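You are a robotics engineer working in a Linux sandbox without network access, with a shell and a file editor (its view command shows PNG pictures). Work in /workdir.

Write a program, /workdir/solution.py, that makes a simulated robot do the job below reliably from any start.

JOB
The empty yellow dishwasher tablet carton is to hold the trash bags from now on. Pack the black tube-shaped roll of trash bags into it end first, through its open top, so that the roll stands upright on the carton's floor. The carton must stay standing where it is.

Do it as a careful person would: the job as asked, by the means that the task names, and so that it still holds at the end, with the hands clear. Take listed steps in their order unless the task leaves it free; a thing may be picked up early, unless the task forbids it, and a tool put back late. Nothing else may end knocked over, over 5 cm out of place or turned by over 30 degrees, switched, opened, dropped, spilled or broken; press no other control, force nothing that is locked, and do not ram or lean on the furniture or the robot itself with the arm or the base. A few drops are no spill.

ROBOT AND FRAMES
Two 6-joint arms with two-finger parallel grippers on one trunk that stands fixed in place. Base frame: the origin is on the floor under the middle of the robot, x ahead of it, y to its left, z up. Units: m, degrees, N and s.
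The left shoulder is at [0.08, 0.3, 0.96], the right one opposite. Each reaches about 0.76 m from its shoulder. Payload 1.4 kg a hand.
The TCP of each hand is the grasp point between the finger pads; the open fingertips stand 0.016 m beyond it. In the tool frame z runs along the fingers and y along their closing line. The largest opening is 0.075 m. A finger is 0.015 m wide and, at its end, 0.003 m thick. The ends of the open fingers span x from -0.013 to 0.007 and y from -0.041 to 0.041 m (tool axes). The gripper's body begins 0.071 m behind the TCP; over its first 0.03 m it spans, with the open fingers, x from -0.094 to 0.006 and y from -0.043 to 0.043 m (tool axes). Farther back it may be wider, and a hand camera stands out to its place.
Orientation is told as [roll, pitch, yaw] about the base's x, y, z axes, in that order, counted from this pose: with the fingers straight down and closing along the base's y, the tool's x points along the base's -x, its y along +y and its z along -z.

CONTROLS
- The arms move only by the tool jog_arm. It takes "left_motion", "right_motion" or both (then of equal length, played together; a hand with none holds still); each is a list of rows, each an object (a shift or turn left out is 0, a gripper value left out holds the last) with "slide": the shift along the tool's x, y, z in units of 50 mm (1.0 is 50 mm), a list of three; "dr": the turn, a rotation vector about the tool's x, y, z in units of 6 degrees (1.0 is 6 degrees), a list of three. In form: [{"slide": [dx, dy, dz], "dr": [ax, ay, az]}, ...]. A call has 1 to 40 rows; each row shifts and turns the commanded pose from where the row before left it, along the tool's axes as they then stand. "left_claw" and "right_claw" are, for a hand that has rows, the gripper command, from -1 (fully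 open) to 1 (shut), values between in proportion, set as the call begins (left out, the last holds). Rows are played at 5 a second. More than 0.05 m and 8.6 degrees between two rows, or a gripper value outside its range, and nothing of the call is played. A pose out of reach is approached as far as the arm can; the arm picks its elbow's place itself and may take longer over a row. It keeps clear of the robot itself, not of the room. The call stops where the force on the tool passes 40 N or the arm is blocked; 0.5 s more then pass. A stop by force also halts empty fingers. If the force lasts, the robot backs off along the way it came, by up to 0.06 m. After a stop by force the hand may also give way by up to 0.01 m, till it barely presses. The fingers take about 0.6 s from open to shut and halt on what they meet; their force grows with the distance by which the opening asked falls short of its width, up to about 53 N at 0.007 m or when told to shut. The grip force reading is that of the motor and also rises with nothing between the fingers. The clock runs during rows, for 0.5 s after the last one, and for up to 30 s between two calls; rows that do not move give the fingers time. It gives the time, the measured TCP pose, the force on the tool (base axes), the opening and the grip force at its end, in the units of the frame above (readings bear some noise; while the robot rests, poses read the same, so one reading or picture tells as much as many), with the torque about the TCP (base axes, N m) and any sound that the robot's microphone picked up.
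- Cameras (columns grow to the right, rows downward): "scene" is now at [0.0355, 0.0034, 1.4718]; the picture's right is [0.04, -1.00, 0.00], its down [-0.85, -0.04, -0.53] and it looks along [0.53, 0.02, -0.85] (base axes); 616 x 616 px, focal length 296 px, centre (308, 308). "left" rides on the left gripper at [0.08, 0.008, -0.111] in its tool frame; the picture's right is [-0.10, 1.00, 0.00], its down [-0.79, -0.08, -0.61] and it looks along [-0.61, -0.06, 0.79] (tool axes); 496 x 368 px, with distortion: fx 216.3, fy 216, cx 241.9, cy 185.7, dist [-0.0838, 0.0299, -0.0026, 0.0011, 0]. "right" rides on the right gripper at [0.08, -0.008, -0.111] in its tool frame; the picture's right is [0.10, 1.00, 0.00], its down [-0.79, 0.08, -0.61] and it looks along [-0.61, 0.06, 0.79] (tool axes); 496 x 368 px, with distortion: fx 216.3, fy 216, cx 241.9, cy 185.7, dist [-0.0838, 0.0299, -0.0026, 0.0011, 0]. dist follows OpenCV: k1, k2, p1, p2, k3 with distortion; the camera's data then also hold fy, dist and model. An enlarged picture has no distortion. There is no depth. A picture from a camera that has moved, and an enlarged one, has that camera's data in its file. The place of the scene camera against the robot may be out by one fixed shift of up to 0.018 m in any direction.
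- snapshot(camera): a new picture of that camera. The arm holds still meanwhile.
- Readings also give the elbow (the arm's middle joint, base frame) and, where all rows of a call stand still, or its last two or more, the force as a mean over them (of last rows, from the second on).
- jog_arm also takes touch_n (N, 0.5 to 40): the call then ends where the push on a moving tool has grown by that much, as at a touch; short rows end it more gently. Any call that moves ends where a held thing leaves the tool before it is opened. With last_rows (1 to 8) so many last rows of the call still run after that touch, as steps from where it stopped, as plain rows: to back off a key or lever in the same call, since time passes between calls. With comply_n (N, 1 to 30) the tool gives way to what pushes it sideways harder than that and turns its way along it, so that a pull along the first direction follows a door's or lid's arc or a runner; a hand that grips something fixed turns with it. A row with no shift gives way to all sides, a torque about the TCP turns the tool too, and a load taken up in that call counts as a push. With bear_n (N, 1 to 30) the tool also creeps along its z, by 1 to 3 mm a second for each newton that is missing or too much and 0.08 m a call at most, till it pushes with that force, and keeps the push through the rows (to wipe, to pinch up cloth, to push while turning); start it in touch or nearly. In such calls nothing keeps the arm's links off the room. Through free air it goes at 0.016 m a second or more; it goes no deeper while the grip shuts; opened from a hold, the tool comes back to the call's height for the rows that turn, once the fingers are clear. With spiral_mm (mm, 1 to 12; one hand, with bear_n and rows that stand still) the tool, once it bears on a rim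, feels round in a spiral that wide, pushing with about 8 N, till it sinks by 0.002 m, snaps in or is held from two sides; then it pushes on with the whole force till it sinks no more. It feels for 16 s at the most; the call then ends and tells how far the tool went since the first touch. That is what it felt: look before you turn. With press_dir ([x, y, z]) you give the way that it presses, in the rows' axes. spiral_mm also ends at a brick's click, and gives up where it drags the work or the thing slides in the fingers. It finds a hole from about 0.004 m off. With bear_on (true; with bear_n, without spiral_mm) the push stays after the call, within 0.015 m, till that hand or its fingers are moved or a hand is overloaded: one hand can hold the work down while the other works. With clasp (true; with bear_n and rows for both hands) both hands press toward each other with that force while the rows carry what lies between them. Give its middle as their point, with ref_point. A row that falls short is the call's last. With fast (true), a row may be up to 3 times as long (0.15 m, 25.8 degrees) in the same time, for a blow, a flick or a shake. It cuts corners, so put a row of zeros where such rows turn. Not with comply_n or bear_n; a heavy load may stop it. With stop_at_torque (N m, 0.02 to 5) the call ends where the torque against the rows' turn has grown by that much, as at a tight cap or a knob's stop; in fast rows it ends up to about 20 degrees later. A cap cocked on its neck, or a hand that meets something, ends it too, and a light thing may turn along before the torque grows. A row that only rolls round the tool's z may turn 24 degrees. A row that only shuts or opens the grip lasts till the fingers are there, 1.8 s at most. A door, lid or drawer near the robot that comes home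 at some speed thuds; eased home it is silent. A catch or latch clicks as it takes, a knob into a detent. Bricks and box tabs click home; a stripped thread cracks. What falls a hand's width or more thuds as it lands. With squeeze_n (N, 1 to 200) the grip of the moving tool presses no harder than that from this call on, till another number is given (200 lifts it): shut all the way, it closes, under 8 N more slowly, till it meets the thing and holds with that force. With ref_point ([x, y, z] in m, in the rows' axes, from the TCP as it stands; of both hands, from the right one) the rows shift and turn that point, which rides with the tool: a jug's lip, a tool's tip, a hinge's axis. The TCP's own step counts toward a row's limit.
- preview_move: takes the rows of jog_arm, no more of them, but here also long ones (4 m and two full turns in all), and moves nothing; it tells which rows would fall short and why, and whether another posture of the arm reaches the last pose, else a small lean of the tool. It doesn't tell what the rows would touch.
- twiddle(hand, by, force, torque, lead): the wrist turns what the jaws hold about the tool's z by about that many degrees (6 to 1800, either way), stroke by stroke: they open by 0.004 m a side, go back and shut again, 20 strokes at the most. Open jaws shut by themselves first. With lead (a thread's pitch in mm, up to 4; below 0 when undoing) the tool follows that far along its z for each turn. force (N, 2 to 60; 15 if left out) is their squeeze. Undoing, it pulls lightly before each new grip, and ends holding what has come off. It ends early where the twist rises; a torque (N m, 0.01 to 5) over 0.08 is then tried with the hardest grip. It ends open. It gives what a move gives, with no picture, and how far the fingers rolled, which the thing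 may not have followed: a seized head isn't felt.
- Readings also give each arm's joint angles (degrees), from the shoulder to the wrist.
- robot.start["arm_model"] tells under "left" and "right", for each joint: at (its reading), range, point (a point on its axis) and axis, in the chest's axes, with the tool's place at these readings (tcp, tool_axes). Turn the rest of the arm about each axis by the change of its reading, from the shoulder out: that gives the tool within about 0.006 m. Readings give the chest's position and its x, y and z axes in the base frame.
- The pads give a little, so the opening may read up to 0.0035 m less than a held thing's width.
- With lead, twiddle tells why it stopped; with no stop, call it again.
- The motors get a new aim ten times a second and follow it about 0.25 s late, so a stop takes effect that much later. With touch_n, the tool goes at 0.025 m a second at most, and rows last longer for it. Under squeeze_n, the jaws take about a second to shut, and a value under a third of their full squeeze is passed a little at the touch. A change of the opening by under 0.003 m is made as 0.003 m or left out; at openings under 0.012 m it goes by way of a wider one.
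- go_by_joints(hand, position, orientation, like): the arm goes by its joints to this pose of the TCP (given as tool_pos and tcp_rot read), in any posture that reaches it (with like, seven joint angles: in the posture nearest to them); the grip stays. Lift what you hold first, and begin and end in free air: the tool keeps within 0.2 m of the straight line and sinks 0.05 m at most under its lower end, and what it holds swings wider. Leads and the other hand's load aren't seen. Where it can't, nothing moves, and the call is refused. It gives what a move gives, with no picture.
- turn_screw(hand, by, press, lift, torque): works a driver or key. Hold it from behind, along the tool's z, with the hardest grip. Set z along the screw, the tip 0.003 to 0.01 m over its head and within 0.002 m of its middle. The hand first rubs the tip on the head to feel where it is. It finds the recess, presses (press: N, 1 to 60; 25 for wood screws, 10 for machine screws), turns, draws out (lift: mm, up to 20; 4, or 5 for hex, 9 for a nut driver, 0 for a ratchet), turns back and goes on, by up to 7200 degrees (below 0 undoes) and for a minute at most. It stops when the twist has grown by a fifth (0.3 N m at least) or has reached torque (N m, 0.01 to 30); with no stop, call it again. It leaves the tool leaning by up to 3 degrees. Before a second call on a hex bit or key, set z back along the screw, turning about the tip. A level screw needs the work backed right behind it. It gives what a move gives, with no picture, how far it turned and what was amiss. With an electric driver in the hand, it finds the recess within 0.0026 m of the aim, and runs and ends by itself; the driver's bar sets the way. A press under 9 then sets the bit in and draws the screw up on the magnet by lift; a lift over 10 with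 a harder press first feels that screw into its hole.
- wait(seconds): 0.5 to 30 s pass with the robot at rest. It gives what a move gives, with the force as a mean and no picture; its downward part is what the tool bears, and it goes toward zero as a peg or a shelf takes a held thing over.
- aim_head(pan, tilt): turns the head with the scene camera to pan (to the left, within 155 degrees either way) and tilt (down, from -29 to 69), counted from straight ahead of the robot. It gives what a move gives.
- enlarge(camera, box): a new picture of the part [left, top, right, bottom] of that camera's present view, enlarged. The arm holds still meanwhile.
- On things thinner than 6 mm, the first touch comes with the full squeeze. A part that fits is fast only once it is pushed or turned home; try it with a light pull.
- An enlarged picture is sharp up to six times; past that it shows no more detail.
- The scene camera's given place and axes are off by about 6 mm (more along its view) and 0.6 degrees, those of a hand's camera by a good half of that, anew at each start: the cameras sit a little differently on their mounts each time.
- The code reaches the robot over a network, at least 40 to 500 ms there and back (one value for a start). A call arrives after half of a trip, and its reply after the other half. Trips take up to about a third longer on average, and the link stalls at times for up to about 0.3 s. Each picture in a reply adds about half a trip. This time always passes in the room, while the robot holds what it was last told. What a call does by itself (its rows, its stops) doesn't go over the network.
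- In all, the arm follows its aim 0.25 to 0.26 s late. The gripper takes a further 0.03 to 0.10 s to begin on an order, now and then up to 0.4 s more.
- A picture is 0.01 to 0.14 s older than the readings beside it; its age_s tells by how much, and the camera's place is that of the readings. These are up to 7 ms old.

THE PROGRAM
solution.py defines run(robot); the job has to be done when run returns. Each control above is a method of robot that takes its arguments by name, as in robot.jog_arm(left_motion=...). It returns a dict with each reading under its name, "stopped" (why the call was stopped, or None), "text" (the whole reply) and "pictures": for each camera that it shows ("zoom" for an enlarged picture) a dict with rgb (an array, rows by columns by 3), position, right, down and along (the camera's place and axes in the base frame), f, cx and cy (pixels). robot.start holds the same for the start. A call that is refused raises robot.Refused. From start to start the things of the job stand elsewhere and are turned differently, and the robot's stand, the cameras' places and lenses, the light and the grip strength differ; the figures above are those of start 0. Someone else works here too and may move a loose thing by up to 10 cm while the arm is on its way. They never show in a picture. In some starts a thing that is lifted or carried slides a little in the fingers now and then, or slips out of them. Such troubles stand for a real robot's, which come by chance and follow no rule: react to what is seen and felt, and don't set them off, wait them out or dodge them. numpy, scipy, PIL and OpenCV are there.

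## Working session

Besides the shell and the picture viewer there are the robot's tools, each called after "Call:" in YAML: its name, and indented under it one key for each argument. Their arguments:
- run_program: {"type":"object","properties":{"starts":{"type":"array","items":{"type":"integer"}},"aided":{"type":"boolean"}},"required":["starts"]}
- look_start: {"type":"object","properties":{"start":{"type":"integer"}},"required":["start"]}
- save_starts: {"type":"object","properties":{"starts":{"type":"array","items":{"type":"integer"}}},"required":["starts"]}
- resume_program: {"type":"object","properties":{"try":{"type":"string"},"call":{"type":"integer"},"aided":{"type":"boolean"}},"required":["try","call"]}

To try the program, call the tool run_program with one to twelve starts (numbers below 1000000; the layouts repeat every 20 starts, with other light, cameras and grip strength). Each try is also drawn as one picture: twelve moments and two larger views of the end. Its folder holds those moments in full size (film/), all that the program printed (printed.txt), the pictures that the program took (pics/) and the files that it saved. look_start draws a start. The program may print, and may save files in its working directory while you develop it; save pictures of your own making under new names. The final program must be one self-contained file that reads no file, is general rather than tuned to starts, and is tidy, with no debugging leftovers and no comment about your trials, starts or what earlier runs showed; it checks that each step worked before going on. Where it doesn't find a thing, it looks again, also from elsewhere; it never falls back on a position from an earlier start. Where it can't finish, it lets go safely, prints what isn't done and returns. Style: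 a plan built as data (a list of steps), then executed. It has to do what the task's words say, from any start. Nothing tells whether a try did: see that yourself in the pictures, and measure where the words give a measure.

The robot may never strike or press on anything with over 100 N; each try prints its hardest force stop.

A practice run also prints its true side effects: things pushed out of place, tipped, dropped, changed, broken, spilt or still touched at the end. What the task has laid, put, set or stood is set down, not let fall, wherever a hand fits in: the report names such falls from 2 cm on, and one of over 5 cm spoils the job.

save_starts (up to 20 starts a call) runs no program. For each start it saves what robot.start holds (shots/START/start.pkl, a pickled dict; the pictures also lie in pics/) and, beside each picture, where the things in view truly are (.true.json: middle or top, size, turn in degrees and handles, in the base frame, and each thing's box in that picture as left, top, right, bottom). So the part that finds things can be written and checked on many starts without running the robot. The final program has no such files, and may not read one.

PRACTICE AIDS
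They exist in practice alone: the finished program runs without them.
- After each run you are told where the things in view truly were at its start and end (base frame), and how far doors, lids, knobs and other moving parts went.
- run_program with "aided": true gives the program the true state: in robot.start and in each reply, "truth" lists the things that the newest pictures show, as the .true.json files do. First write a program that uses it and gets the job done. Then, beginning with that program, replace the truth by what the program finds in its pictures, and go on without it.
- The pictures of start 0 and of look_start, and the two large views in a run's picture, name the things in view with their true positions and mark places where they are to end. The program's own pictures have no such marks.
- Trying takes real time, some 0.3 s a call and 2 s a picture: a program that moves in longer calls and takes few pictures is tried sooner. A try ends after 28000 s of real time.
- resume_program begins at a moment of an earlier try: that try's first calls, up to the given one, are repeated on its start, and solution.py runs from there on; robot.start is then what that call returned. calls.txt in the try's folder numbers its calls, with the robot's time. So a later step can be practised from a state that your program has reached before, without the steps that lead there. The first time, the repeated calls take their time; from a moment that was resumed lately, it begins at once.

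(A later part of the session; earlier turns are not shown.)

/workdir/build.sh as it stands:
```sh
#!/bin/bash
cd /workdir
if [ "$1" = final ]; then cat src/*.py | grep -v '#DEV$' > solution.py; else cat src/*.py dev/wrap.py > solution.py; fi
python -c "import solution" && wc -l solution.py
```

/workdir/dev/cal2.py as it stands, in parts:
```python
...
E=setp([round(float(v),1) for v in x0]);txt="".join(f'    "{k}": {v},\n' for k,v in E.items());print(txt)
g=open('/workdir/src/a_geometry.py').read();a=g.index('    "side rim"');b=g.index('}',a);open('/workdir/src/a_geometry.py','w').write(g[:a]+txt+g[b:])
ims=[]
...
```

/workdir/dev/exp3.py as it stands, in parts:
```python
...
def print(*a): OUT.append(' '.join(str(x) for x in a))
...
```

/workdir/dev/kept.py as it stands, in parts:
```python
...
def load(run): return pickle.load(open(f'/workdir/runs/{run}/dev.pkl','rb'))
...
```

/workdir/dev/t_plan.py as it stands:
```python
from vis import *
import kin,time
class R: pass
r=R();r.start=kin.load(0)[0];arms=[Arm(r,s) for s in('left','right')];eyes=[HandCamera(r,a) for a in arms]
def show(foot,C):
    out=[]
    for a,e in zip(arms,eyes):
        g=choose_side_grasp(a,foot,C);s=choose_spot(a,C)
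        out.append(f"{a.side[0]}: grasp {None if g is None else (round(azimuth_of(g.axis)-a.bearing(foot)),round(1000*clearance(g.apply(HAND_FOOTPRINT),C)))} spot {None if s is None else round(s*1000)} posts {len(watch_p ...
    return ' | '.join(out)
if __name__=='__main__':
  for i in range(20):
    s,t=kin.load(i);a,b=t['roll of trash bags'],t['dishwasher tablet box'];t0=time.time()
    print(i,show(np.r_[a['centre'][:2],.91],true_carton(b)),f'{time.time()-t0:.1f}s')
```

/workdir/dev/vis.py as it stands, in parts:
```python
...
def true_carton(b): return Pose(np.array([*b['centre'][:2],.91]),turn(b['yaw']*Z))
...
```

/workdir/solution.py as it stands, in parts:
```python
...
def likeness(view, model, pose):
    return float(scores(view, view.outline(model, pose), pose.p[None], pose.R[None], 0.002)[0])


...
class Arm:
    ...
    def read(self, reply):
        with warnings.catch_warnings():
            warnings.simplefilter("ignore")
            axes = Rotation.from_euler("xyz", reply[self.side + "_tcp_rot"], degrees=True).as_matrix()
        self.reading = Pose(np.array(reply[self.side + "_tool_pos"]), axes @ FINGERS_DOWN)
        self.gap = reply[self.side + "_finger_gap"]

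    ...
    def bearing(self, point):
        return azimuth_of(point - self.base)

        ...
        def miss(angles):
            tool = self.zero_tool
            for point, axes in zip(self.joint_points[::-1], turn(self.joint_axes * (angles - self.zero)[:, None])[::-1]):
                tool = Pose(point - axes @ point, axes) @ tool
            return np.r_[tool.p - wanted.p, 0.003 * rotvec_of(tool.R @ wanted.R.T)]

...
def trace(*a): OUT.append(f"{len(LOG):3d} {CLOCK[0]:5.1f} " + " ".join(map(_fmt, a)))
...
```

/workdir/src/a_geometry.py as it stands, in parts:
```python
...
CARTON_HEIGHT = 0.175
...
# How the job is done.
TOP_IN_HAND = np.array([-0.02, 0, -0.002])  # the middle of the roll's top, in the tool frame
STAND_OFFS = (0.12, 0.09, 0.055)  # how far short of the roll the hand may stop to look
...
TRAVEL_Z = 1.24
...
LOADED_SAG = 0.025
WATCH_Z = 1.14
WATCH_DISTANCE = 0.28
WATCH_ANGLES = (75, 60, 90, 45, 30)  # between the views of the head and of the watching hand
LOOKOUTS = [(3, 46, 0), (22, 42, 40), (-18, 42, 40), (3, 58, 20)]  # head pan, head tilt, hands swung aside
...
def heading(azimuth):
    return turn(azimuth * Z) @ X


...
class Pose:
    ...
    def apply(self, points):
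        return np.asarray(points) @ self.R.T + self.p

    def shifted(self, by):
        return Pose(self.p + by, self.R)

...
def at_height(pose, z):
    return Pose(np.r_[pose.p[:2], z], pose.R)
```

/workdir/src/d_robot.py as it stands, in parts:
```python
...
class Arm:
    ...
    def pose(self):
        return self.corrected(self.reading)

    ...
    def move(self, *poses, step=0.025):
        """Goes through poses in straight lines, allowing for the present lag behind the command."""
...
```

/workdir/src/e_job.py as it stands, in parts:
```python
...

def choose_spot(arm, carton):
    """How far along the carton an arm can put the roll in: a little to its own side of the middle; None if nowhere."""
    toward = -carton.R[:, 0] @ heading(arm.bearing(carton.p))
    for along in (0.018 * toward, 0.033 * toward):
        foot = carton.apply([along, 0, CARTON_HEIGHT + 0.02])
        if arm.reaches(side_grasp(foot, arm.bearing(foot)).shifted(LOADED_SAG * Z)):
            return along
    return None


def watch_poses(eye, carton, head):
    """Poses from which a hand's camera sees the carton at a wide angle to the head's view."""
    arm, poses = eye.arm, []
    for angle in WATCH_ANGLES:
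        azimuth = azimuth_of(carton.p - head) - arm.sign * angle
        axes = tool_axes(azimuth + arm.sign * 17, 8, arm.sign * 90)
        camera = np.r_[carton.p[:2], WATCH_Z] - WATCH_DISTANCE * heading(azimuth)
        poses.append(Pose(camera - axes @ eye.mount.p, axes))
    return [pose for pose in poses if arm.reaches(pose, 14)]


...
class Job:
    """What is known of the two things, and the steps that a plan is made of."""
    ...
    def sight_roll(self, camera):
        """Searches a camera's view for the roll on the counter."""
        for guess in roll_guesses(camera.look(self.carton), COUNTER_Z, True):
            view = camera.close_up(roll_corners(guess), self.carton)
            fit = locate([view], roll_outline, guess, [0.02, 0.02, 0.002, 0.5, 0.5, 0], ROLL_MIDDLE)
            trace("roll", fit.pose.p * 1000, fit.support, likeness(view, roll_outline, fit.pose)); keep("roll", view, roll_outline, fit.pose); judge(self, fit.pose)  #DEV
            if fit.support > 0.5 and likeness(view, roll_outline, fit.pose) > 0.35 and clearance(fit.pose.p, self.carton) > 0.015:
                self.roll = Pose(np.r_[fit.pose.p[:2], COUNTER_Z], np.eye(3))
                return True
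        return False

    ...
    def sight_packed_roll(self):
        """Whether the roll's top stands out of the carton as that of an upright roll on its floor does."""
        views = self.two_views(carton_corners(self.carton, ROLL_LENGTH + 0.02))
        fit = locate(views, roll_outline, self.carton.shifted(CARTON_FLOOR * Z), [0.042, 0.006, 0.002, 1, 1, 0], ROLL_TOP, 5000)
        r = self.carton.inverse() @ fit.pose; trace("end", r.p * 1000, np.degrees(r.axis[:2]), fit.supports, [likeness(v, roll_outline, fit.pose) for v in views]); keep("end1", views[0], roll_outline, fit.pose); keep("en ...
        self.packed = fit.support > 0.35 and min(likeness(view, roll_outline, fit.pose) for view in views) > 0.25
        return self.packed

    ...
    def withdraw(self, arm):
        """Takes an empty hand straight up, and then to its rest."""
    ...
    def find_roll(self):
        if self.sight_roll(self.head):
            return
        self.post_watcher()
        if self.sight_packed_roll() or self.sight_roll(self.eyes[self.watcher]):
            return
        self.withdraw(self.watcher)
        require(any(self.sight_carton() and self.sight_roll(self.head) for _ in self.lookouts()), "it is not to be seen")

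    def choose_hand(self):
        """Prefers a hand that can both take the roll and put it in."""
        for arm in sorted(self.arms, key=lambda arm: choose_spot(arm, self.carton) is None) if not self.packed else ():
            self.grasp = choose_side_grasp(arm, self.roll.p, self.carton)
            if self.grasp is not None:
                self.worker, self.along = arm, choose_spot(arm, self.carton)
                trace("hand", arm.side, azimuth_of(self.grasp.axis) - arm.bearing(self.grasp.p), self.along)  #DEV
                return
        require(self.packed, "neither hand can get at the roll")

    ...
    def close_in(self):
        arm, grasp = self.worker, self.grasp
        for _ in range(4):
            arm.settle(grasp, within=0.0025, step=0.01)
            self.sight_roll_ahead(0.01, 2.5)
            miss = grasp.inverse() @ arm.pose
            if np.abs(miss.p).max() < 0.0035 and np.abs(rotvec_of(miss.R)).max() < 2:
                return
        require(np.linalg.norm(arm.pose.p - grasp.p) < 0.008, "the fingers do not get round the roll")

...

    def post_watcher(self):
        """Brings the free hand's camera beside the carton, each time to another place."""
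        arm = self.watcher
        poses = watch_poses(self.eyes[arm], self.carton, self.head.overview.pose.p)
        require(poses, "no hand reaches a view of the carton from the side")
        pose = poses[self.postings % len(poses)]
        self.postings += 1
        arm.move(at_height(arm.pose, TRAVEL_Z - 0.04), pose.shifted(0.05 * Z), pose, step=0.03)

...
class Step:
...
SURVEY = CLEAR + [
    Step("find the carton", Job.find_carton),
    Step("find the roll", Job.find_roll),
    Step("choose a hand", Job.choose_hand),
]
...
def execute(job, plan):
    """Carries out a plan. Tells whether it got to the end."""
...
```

View /tmp/a.png

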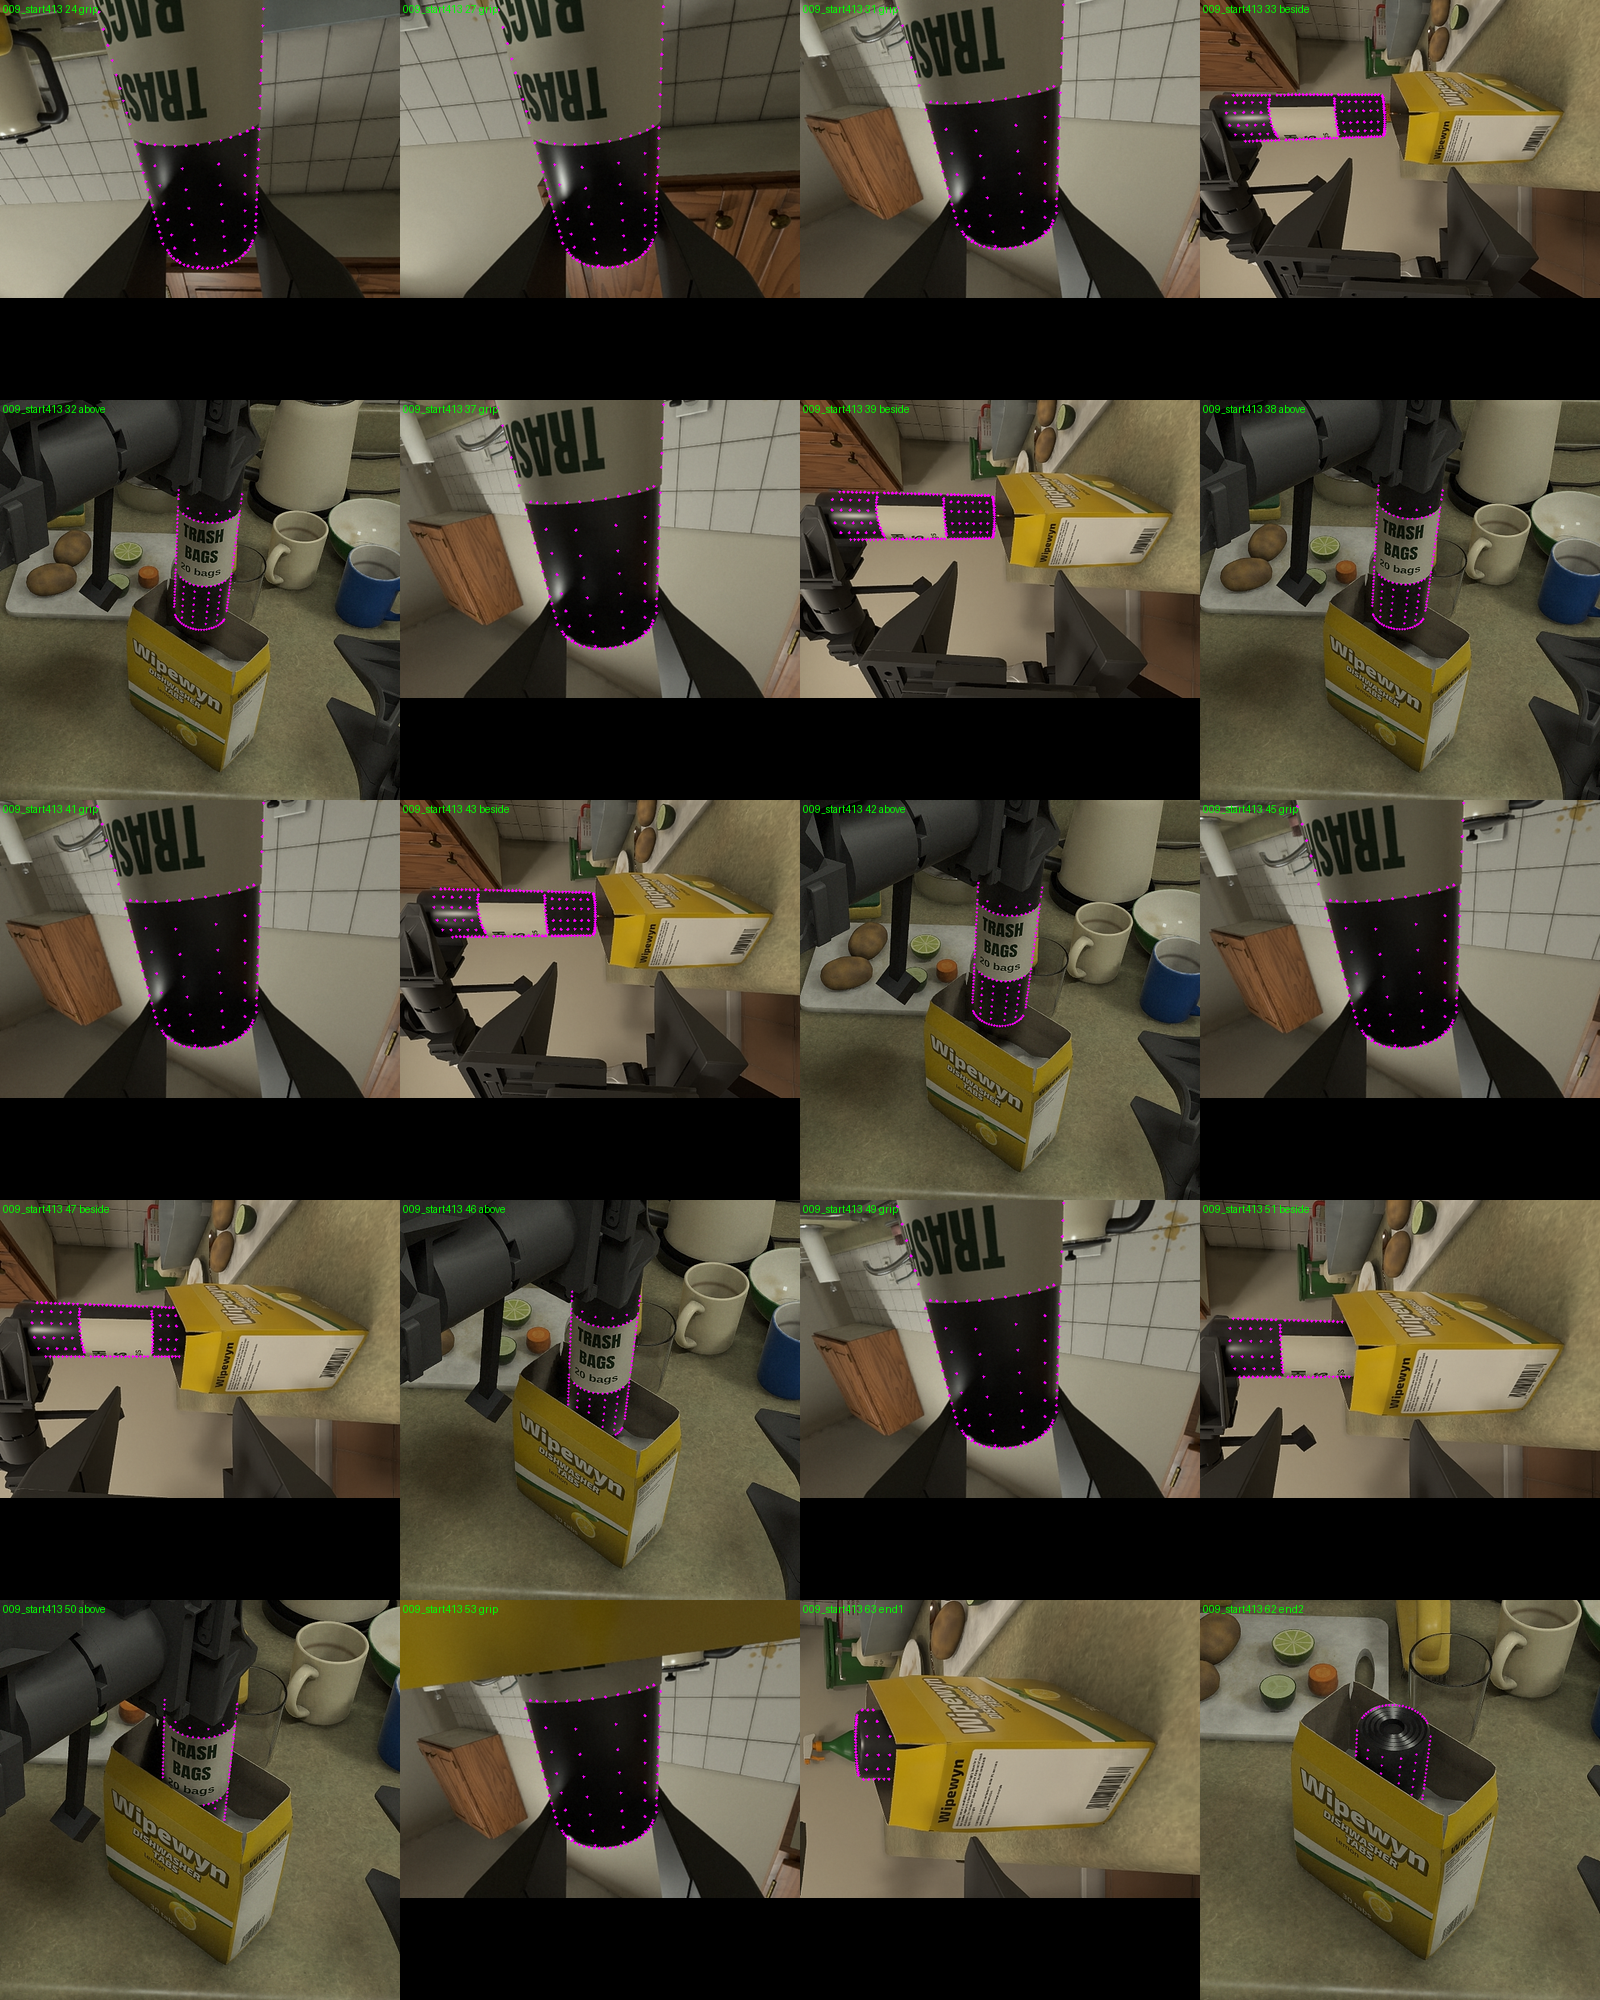

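```bash
cd /workdir && for d in runs/009*; do echo $d $(grep -m1 ' carton \[' $d/out.txt | head -1); done; python - <<'EOF'
p='src/e_job.py'; s=open(p).read()
def rep(a,b):
    global s
    assert s.count(a)==1,(a,s.count(a)); s=s.replace(a,b)
rep('''def choose_spot(arm, carton):
    """How far along the carton an arm can put the roll in: a little to its own side of the middle; None if nowhere."""
    toward = -carton.R[:, 0] @ heading(arm.bearing(carton.p))
    for along in (0.018 * toward, 0.033 * toward):
        foot = carton.apply([along, 0, CARTON_HEIGHT + 0.02])
        if''','''def choose_spot(arm, carton, spare=0.0):
    """How far along the carton an arm can put the roll in, with some reach to spare; None if nowhere."""
    away = heading(arm.bearing(carton.p))
    for along in np.array([-0.018, -0.033]) * (carton.R[:, 0] @ away):
        foot = carton.apply([along, 0, CARTON_HEIGHT + 0.02]) + spare * away
        if''')
rep('''        """Prefers a hand that can both take the roll and put it in."""
        for arm in sorted(self.arms, key=lambda arm: choose_spot(arm, self.carton) is None) if not self.packed else ():
''','''        """Of the hands that can take the roll, chooses the one that reaches the carton best."""
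        def shortfall(arm):
            return sum(choose_spot(arm, self.carton, spare) is None for spare in (0, 0.02))

        for arm in sorted(self.arms, key=shortfall) if not self.packed else ():
''')
rep('''if fit.support > 0.5 and likeness(view, roll_outline, fit.pose) > 0.35 and''','''if fit.support > 0.54 and likeness(view, roll_outline, fit.pose) > 0.38 and''')
rep('''np.abs(miss.p).max() < 0.0035 and''','''np.abs(miss.p).max() < 0.003 and''')
open(p,'w').write(s)
p='src/a_geometry.py'; s=open(p).read()
rep('TOP_IN_HAND = np.array([-0.02, 0, -0.002])','TOP_IN_HAND = np.array([-0.022, 0, -0.002])')
open(p,'w').write(s)
EOF
cat > dev/stage_neg.py <<'EOF'

def _run(robot):
    job = Job(robot)
    execute(job, SURVEY)
    for w in job.arms:
        job.worker = w
        for _ in range(2):
            execute(job, [Step("post", Job.post_watcher), Step("insp", Job.inspect)])
            if _ == 0: trace("hand sees roll", job.sight_roll(job.eyes[job.watcher]))
        job.withdraw(job.watcher)
EOF
./build.sh && cat dev/stage_neg.py >> solution.py; cd dev; cat > t_plan2.py <<'EOF'
from t_plan import *
for i in range(20):
    s,t=kin.load(i);C=true_carton(t['dishwasher tablet box'])
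    print(i,[[choose_spot(a,C,sp) is not None for sp in (0,.02,.04)] for a in arms])
EOF
python t_plan2.py
```

```text
runs/009_start400 6 11.2 carton [416.7 3. 911. ] 0.46 0.97
runs/009_start402 6 11.9 carton [410.8 -63.6 909.1] 0.71 0.93
runs/009_start403 6 11.9 carton [548.6 -62.5 905.2] 0.36 0.90
runs/009_start404 6 13.4 carton [505.3 -95.8 908.1] 0.54 0.92
runs/009_start405 6 12.7 carton [473.9 -48.7 911. ] 0.11 0.95
runs/009_start406 6 13.5 carton [515. 60.4 909.1] 0.67 0.96
runs/009_start407 6 12.3 carton [ 410.6 -151.1 918.4] 0.49 0.96
runs/009_start409 6 11.7 carton [411.7 -88.9 908.4] 0.22 0.96
runs/009_start410 6 11.7 carton [462.3 -89.6 914.1] 0.45 0.98
runs/009_start412 6 11.8 carton [444.3 -51.5 907. ] 0.71 0.94
runs/009_start413 6 12.8 carton [462.1 -23.4 892.2] 0.22 0.97
runs/009_start418 6 11.2 carton [ 381.7 -132.7 900.3] 0.43 0.98
1121 solution.py
0 [[True, True, True], [True, True, True]]
1 [[True, True, True], [True, True, True]]
2 [[True, True, True], [True, True, True]]
3 [[True, False, False], [True, True, True]]
4 [[True, True, False], [True, True, True]]
5 [[True, True, True], [True, True, True]]
6 [[True, True, True], [True, True, False]]
7 [[True, True, False], [True, True, True]]
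8 [[True, True, True], [True, True, True]]
9 [[True, True, True], [True, True, True]]
10 [[True, True, True], [True, True, True]]
11 [[True, True, True], [True, True, True]]
12 [[True, True, True], [True, True, True]]
13 [[True, True, True], [True, True, True]]
14 [[True, False, False], [True, True, True]]
15 [[True, True, True], [True, True, True]]
16 [[True, True, True], [True, True, True]]
17 [[True, True, True], [True, True, True]]
18 [[True, True, True], [True, True, True]]
19 [[True, True, True], [True, True, True]]
```

Call:
run_program:
  starts: [420,423,427,431,434]
  aided: true

```text
start 420: the program ran to its end; ended at 65 s after 26 calls; force stops 0; side effects: none; picture: runs/010_start420/film.png
truly, at the start (base frame, m): roll of trash bags middle [0.434, 0.14, 1.005], turned -46.0 degrees; tab box top [0.429, 0.007, 0.913], turned 129.0 degrees; dishwasher tablet box middle [0.429, 0.007, 0.997], turned 129.0 degrees; potato middle [0.635, 0.185, 0.939], turned -70.0 degrees; spoon middle [0.655, 0.297, 0.919], turned -10.0 degrees; cucumber end middle [0.625, 0.085, 0.933], turned -90.0 degrees; side plate middle [0.663, 0.44, 0.92], turned -90.0 degrees; wide utensil drawer middle [0.515, 0.518, 0.756], slid to 0.0 (shut 0.0, open 0.42); mug middle [0.605, -0.29, 0.957], turned -130.0 degrees; plastic board middle [0.68, 0.11, 0.915], turned -90.0 degrees; potato middle [0.71, 0.165, 0.939], turned -20.0 degrees; carrot top middle [0.65, 0.04, 0.933], turned -90.0 degrees
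truly, at the end (base frame, m): roll of trash bags middle [0.434, 0.14, 1.005], turned -46.0 degrees; dishwasher tablet box middle [0.429, 0.007, 0.997], turned 129.0 degrees; mug middle [0.605, -0.29, 0.957], turned -130.0 degrees; potato middle [0.635, 0.185, 0.939], turned -70.0 degrees
truly, parts that move: wide utensil drawer slides from 0 (shut) to 420 (open) mm: 0 at the start, 0 to 0 on the way, 0 at the end; cutlery drawer slides from 0 (shut) to 420 (open) mm: 0 at the start, 0 to 0 on the way, 0 at the end
Could not insp: the roll is not seen standing in the carton.
Could not insp: the roll is not seen standing in the carton.
Could not insp: the roll is not seen standing in the carton.
Could not insp: the roll is not seen standing in the carton.

start 423: the program ran to its end; ended at 52 s after 30 calls; force stops 0; side effects: none; picture: runs/010_start423/film.png
truly, at the start (base frame, m): roll of trash bags middle [0.447, 0.099, 1.005], turned -7.0 degrees; tab box top [0.553, -0.061, 0.913], turned 9.0 degrees; dishwasher tablet box middle [0.553, -0.061, 0.997], turned 9.0 degrees; cutlery drawer middle [0.619, -0.147, 0.758], slid to 0.0 (shut 0.0, open 0.42); wide utensil drawer middle [0.615, 0.468, 0.756], slid to 0.0 (shut 0.0, open 0.42); mug middle [0.705, -0.34, 0.957], turned -130.0 degrees; tumbler middle [0.71, -0.135, 0.956], turned -90.0 degrees
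truly, at the end (base frame, m): roll of trash bags middle [0.447, 0.099, 1.005], turned -7.0 degrees; tab box top [0.553, -0.061, 0.913], turned 9.0 degrees; dishwasher tablet box middle [0.553, -0.061, 0.997], turned 9.0 degrees
truly, parts that move: cutlery drawer slides from 0 (shut) to 420 (open) mm: 0 at the start, 0 to 0 on the way, 0 at the end; wide utensil drawer slides from 0 (shut) to 420 (open) mm: 0 at the start, 0 to 0 on the way, 0 at the end
Could not insp: the roll is not seen standing in the carton.
Could not insp: the roll is not seen standing in the carton.
Could not insp: the left hand does not see the carton.
Could not insp: the roll is not seen standing in the carton.

start 427: the program ran to its end; ended at 58 s after 29 calls; force stops 0; side effects: none; picture: runs/010_start427/film.png
truly, at the start (base frame, m): roll of trash bags middle [0.454, 0.072, 1.005], turned 62.0 degrees; dishwasher tablet box middle [0.422, -0.141, 0.997], turned -127.0 degrees; cutlery drawer middle [0.569, -0.197, 0.758], slid to 0.0 (shut 0.0, open 0.42); wide utensil drawer middle [0.565, 0.418, 0.756], slid to 0.0 (shut 0.0, open 0.42); mug middle [0.655, -0.39, 0.957], turned -130.0 degrees; tumbler middle [0.66, -0.185, 0.956], turned -90.0 degrees; side plate middle [0.713, 0.34, 0.92], turned -90.0 degrees; potato middle [0.685, 0.085, 0.939], turned -70.0 degrees; mug middle [0.73, -0.27, 0.957], turned 140.0 degrees; spoon middle [0.705, 0.197, 0.919], turned -10.0 degrees
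truly, at the end (base frame, m): roll of trash bags middle [0.454, 0.072, 1.005], turned 62.0 degrees; tab box top [0.422, -0.141, 0.913], turned -127.0 degrees; dishwasher tablet box middle [0.422, -0.141, 0.997], turned -127.0 degrees
truly, parts that move: cutlery drawer slides from 0 (shut) to 420 (open) mm: 0 at the start, 0 to 0 on the way, 0 at the end; wide utensil drawer slides from 0 (shut) to 420 (open) mm: 0 at the start, 0 to 0 on the way, 0 at the end
Could not insp: the roll is not seen standing in the carton.
Could not insp: the roll is not seen standing in the carton.
Could not insp: the roll is not seen standing in the carton.
Could not insp: the roll is not seen standing in the carton.

start 431: the program ran to its end; ended at 52 s after 30 calls; force stops 0; side effects: none; picture: runs/010_start431/film.png
truly, at the start (base frame, m): roll of trash bags middle [0.573, 0.059, 1.005], turned 115.0 degrees; tab box top [0.417, -0.126, 0.913], turned -73.0 degrees; dishwasher tablet box middle [0.417, -0.126, 0.997], turned -73.0 degrees; cutlery drawer middle [0.569, -0.197, 0.758], slid to 0.0 (shut 0.0, open 0.42); wide utensil drawer middle [0.565, 0.418, 0.756], slid to 0.0 (shut 0.0, open 0.42); mug middle [0.655, -0.39, 0.957], turned -130.0 degrees; tumbler middle [0.66, -0.185, 0.956], turned -90.0 degrees; side plate middle [0.713, 0.34, 0.92], turned -90.0 degrees; mug middle [0.73, -0.27, 0.957], turned 140.0 degrees; potato middle [0.685, 0.085, 0.939], turned -70.0 degrees; spoon middle [0.705, 0.197, 0.919], turned -10.0 degrees
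truly, at the end (base frame, m): roll of trash bags middle [0.573, 0.059, 1.005], turned 115.0 degrees; dishwasher tablet box middle [0.417, -0.126, 0.997], turned -73.0 degrees; mug middle [0.655, -0.39, 0.957], turned -130.0 degrees
truly, parts that move: cutlery drawer slides from 0 (shut) to 420 (open) mm: 0 at the start, 0 to 0 on the way, 0 at the end; wide utensil drawer slides from 0 (shut) to 420 (open) mm: 0 at the start, 0 to 0 on the way, 0 at the end
Could not insp: the roll is not seen standing in the carton.
Could not insp: the roll is not seen standing in the carton.
Could not insp: the roll is not seen standing in the carton.
Could not insp: the roll is not seen standing in the carton.

start 434: the program ran to its end; ended at 58 s after 29 calls; force stops 0; side effects: none; picture: runs/010_start434/film.png
truly, at the start (base frame, m): roll of trash bags middle [0.581, 0.064, 1.005], turned 79.0 degrees; tab box top [0.447, -0.179, 0.913], turned -81.0 degrees; dishwasher tablet box middle [0.447, -0.179, 0.997], turned -81.0 degrees; cutlery drawer middle [0.569, -0.197, 0.758], slid to 0.0 (shut 0.0, open 0.42); wide utensil drawer middle [0.565, 0.418, 0.756], slid to 0.0 (shut 0.0, open 0.42); mug middle [0.655, -0.39, 0.957], turned -130.0 degrees; tumbler middle [0.66, -0.185, 0.956], turned -90.0 degrees; side plate middle [0.713, 0.34, 0.92], turned -90.0 degrees; potato middle [0.685, 0.085, 0.939], turned -70.0 degrees; mug middle [0.73, -0.27, 0.957], turned 140.0 degrees; spoon middle [0.705, 0.197, 0.919], turned -10.0 degrees
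truly, at the end (base frame, m): roll of trash bags middle [0.581, 0.064, 1.005], turned 79.0 degrees; dishwasher tablet box middle [0.447, -0.179, 0.997], turned -81.0 degrees
truly, parts that move: cutlery drawer slides from 0 (shut) to 420 (open) mm: 0 at the start, 0 to 0 on the way, 0 at the end; wide utensil drawer slides from 0 (shut) to 420 (open) mm: 0 at the start, 0 to 0 on the way, 0 at the end
Could not insp: the roll is not seen standing in the carton.
Could not insp: the roll is not seen standing in the carton.
Could not insp: the roll is not seen standing in the carton.
Could not insp: the roll is not seen standing in the carton.
```

```bash
cd /workdir && grep -h -E ' end |hand sees|watch ' runs/010*/out.txt | cut -c1-120; python dev/kept.py 400 4 010_start423:watch 010_start431:watch
```

```text
 11  23.1   watch [  3.3 -12.5 -32.5] [ 1.7  8.9 -0.9] 0.87
 11  23.1 end [-39.8  -9.5   0.5] [0.1 1.7] [0.29 0.32] [0.15 0.13]
 13  23.1 hand sees roll True
 16  32.4   watch [-1.  -4.9 -2.9] [-2.1 -0.9 -0.5] 0.92
 16  32.4 end [-43.   -4.    3.5] [-0.2 -0.1] [0.40 0.30] [0.18 0.15]
 20  46.8   watch [-7.8 -7.2 24.7] [-3.1 -1.6 -0.8] 0.96
 20  46.8 end [33.4 -9.2 -0.4] [0.3 2.1] [0.78 0.49] [0.50 0.18]
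 22  46.8 hand sees roll True
 25  56.1   watch [-4.1  0.7 -9.9] [-0.5  2.  -0.5] 0.94
 25  56.1 end [ 48.6 -10.5   3.1] [-0.7  1.2] [0.36 0.50] [0.15 0.17]
 12  19.7   watch [ 9.8 -5.8 21.8] [ 1.  -1.6 -1.4] 0.75
 12  19.7 end [-27.1   3.6   3.3] [ 0.  -0.7] [0.46 0.29] [0.04 0.09]
 14  19.7 hand sees roll True
 17  25.9   watch [-1.7  0.7  5.7] [ 2.3  0.3 -0.3] 0.96
 17  25.9 end [-44.1   1.8   4.6] [0.2 0.3] [0.43 0.12] [0.08 -0.02]
 21  37.7   watch [ 8.6 -0.4 13.1] [-0.9 -1.3 -2.4] 0.55
 26  37.7 hand sees roll False
 29  44.0   watch [ 7.9 -1.  10.4] [-0.9 -0.4 -1.7] 0.91
 29  44.0 end [18.7  4.8  1.8] [-0.3 -0.5] [0.64 0.18] [0.41 -0.03]
 11  20.7   watch [ 1.6 -3.7  4.5] [2.7 1.6 0.1] 0.95
 11  20.7 end [ 45.8 -11.    1.3] [-0.5  1.1] [0.34 0.49] [0.04 0.37]
 13  20.7 hand sees roll True
 16  27.0   watch [ 0.4 -1.1  0.6] [ 0.  -0.3 -0.3] 0.93
 16  27.0 end [ 45.7 -10.8   1.1] [-0.5  1.4] [0.41 0.51] [0.05 0.39]
 20  39.8   watch [16.5  6.5 14.1] [-3.1  0.7  3.3] 0.96
 20  39.8 end [45.7 -9.9  0.9] [-0.4  1. ] [0.55 0.46] [0.17 0.38]
 25  39.8 hand sees roll False
 28  50.2   watch [-5.4  1.7 -0.6] [-0.7  0.4  0.2] 0.89
 28  50.2 end [ 45.6 -11.4   0.6] [-0.5  2.2] [0.50 0.43] [0.24 0.39]
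 11  19.2   watch [15.7  4.5  4.4] [ 0.3  0.5 -0.8] 0.93
 11  19.2 end [33.6 -6.3  3.9] [-0.3 -0.1] [0.43 0.41] [0.01 0.11]
 16  19.2 hand sees roll False
 19  27.2   watch [ 0.2 -0.7  0.3] [ 0.1  0.3 -0.2] 0.92
 19  27.2 end [ 43.6 -10.5   1.4] [0.1 1.9] [0.46 0.34] [0.25 0.12]
 23  38.9   watch [15.6  5.7  6. ] [-0.1  0.1  0.7] 0.95
 23  38.9 end [-42.2  -6.2   2.1] [-0.1  0.3] [0.60 0.21] [0.31 0.07]
 26  38.9 hand sees roll True
 29  45.2   watch [-4.   0.5 -0.1] [-0.1  0.1 -1.3] 0.93
 29  45.2 end [33.8 -5.   1.6] [0.1 0. ] [0.35 0.46] [0.26 0.18]
 11  20.9   watch [1.9 3.4 0.3] [0.7 0.9 0.7] 0.95
 11  20.9 end [ 33.  -10.6   1.5] [-0.2  0.8] [0.28 0.43] [0.04 0.09]
 13  20.9 hand sees roll True
 16  27.1   watch [-0.5 -0.2 -0.1] [-0.5 -0.3 -0.6] 0.92
 16  27.1 end [37.8 -3.9  2.9] [0.6 0.5] [0.61 0.13] [0.12 0.08]
 20  40.0   watch [-3.9 -5.7 30.9] [-4.6  0.1 -0.1] 0.96
 20  40.0 end [-43.   -6.1  -0.9] [ 0.1 -0. ] [0.90 0.25] [0.49 -0.02]
 25  40.0 hand sees roll False
 28  50.2   watch [-3.4 -2.7 -5.1] [-0.8  1.6 -1. ] 0.92
 28  50.2 end [ 42.1 -10.3   2.5] [-0.2  0.1] [0.35 0.37] [0.10 0.03]
```

View /tmp/a.png

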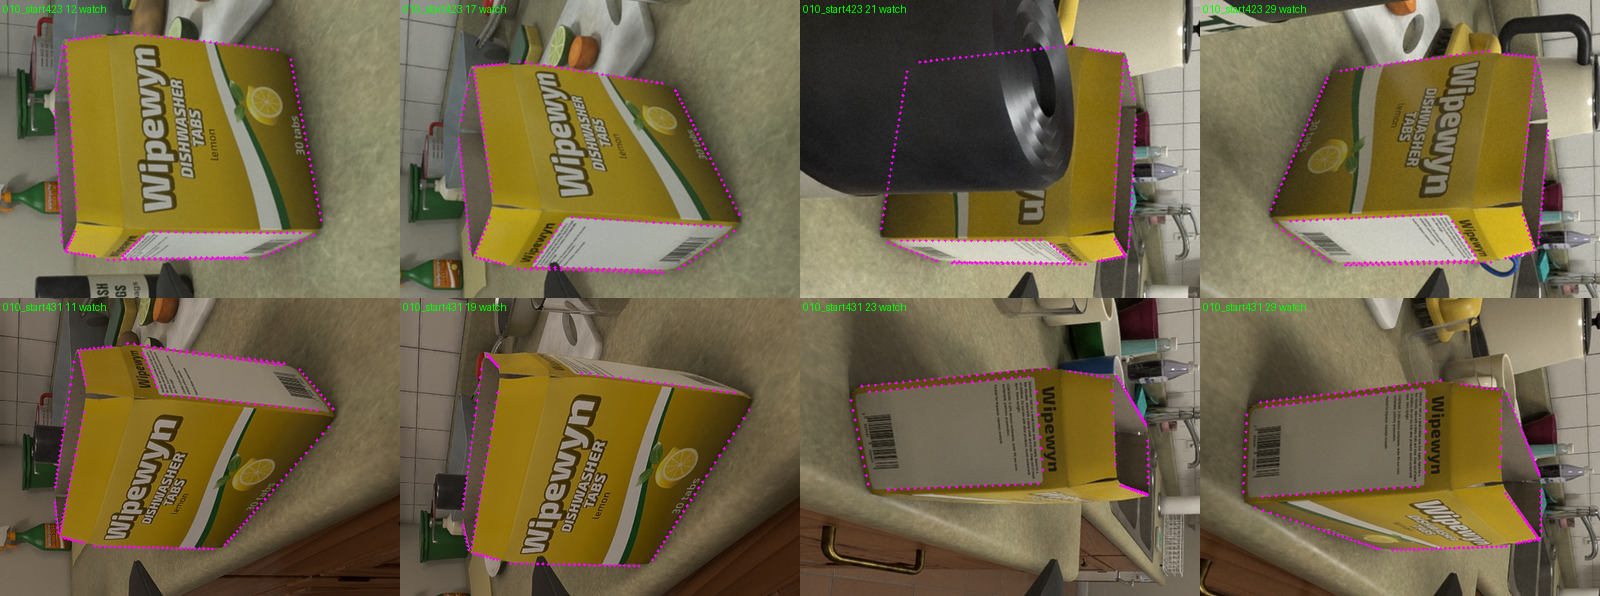

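```bash
cd /workdir && python - <<'EOF'
p='src/e_job.py'; s=open(p).read()
def rep(a,b):
    global s
    assert s.count(a)==1,(a,s.count(a)); s=s.replace(a,b)
rep('def watch_poses(eye, carton, head):','def watch_poses(eye, carton, head, height):')
rep('np.r_[carton.p[:2], WATCH_Z]','np.r_[carton.p[:2], height]')
rep('def post_watcher(self):','def post_watcher(self, height=WATCH_Z):')
rep('self.carton, self.head.overview.pose.p)','self.carton, self.head.overview.pose.p, height)')
rep('arm.move(at_height(arm.pose, TRAVEL_Z - 0.04), pose.shifted(0.05 * Z), pose, step=0.03)','arm.move(at_height(arm.pose, height + 0.05), pose.shifted(0.05 * Z), pose, step=0.03)')
rep('''        self.post_watcher()
        if self.sight_packed''','''        self.post_watcher(SEARCH_Z)
        if self.sight_packed''')
rep('fit.support > 0.35 and min(likeness(view, roll_outline, fit.pose) for view in views) > 0.25','fit.support > 0.5 and min(likeness(view, roll_outline, fit.pose) for view in views) > 0.27')
open(p,'w').write(s)
p='src/a_geometry.py'; s=open(p).read()
rep('WATCH_Z = 1.14\n','WATCH_Z = 1.14\nSEARCH_Z = 1.21  # a hand that watches from this height is clear of a standing roll\n')
open(p,'w').write(s)
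EOF
./build.sh
```

```text
1122 solution.py
```

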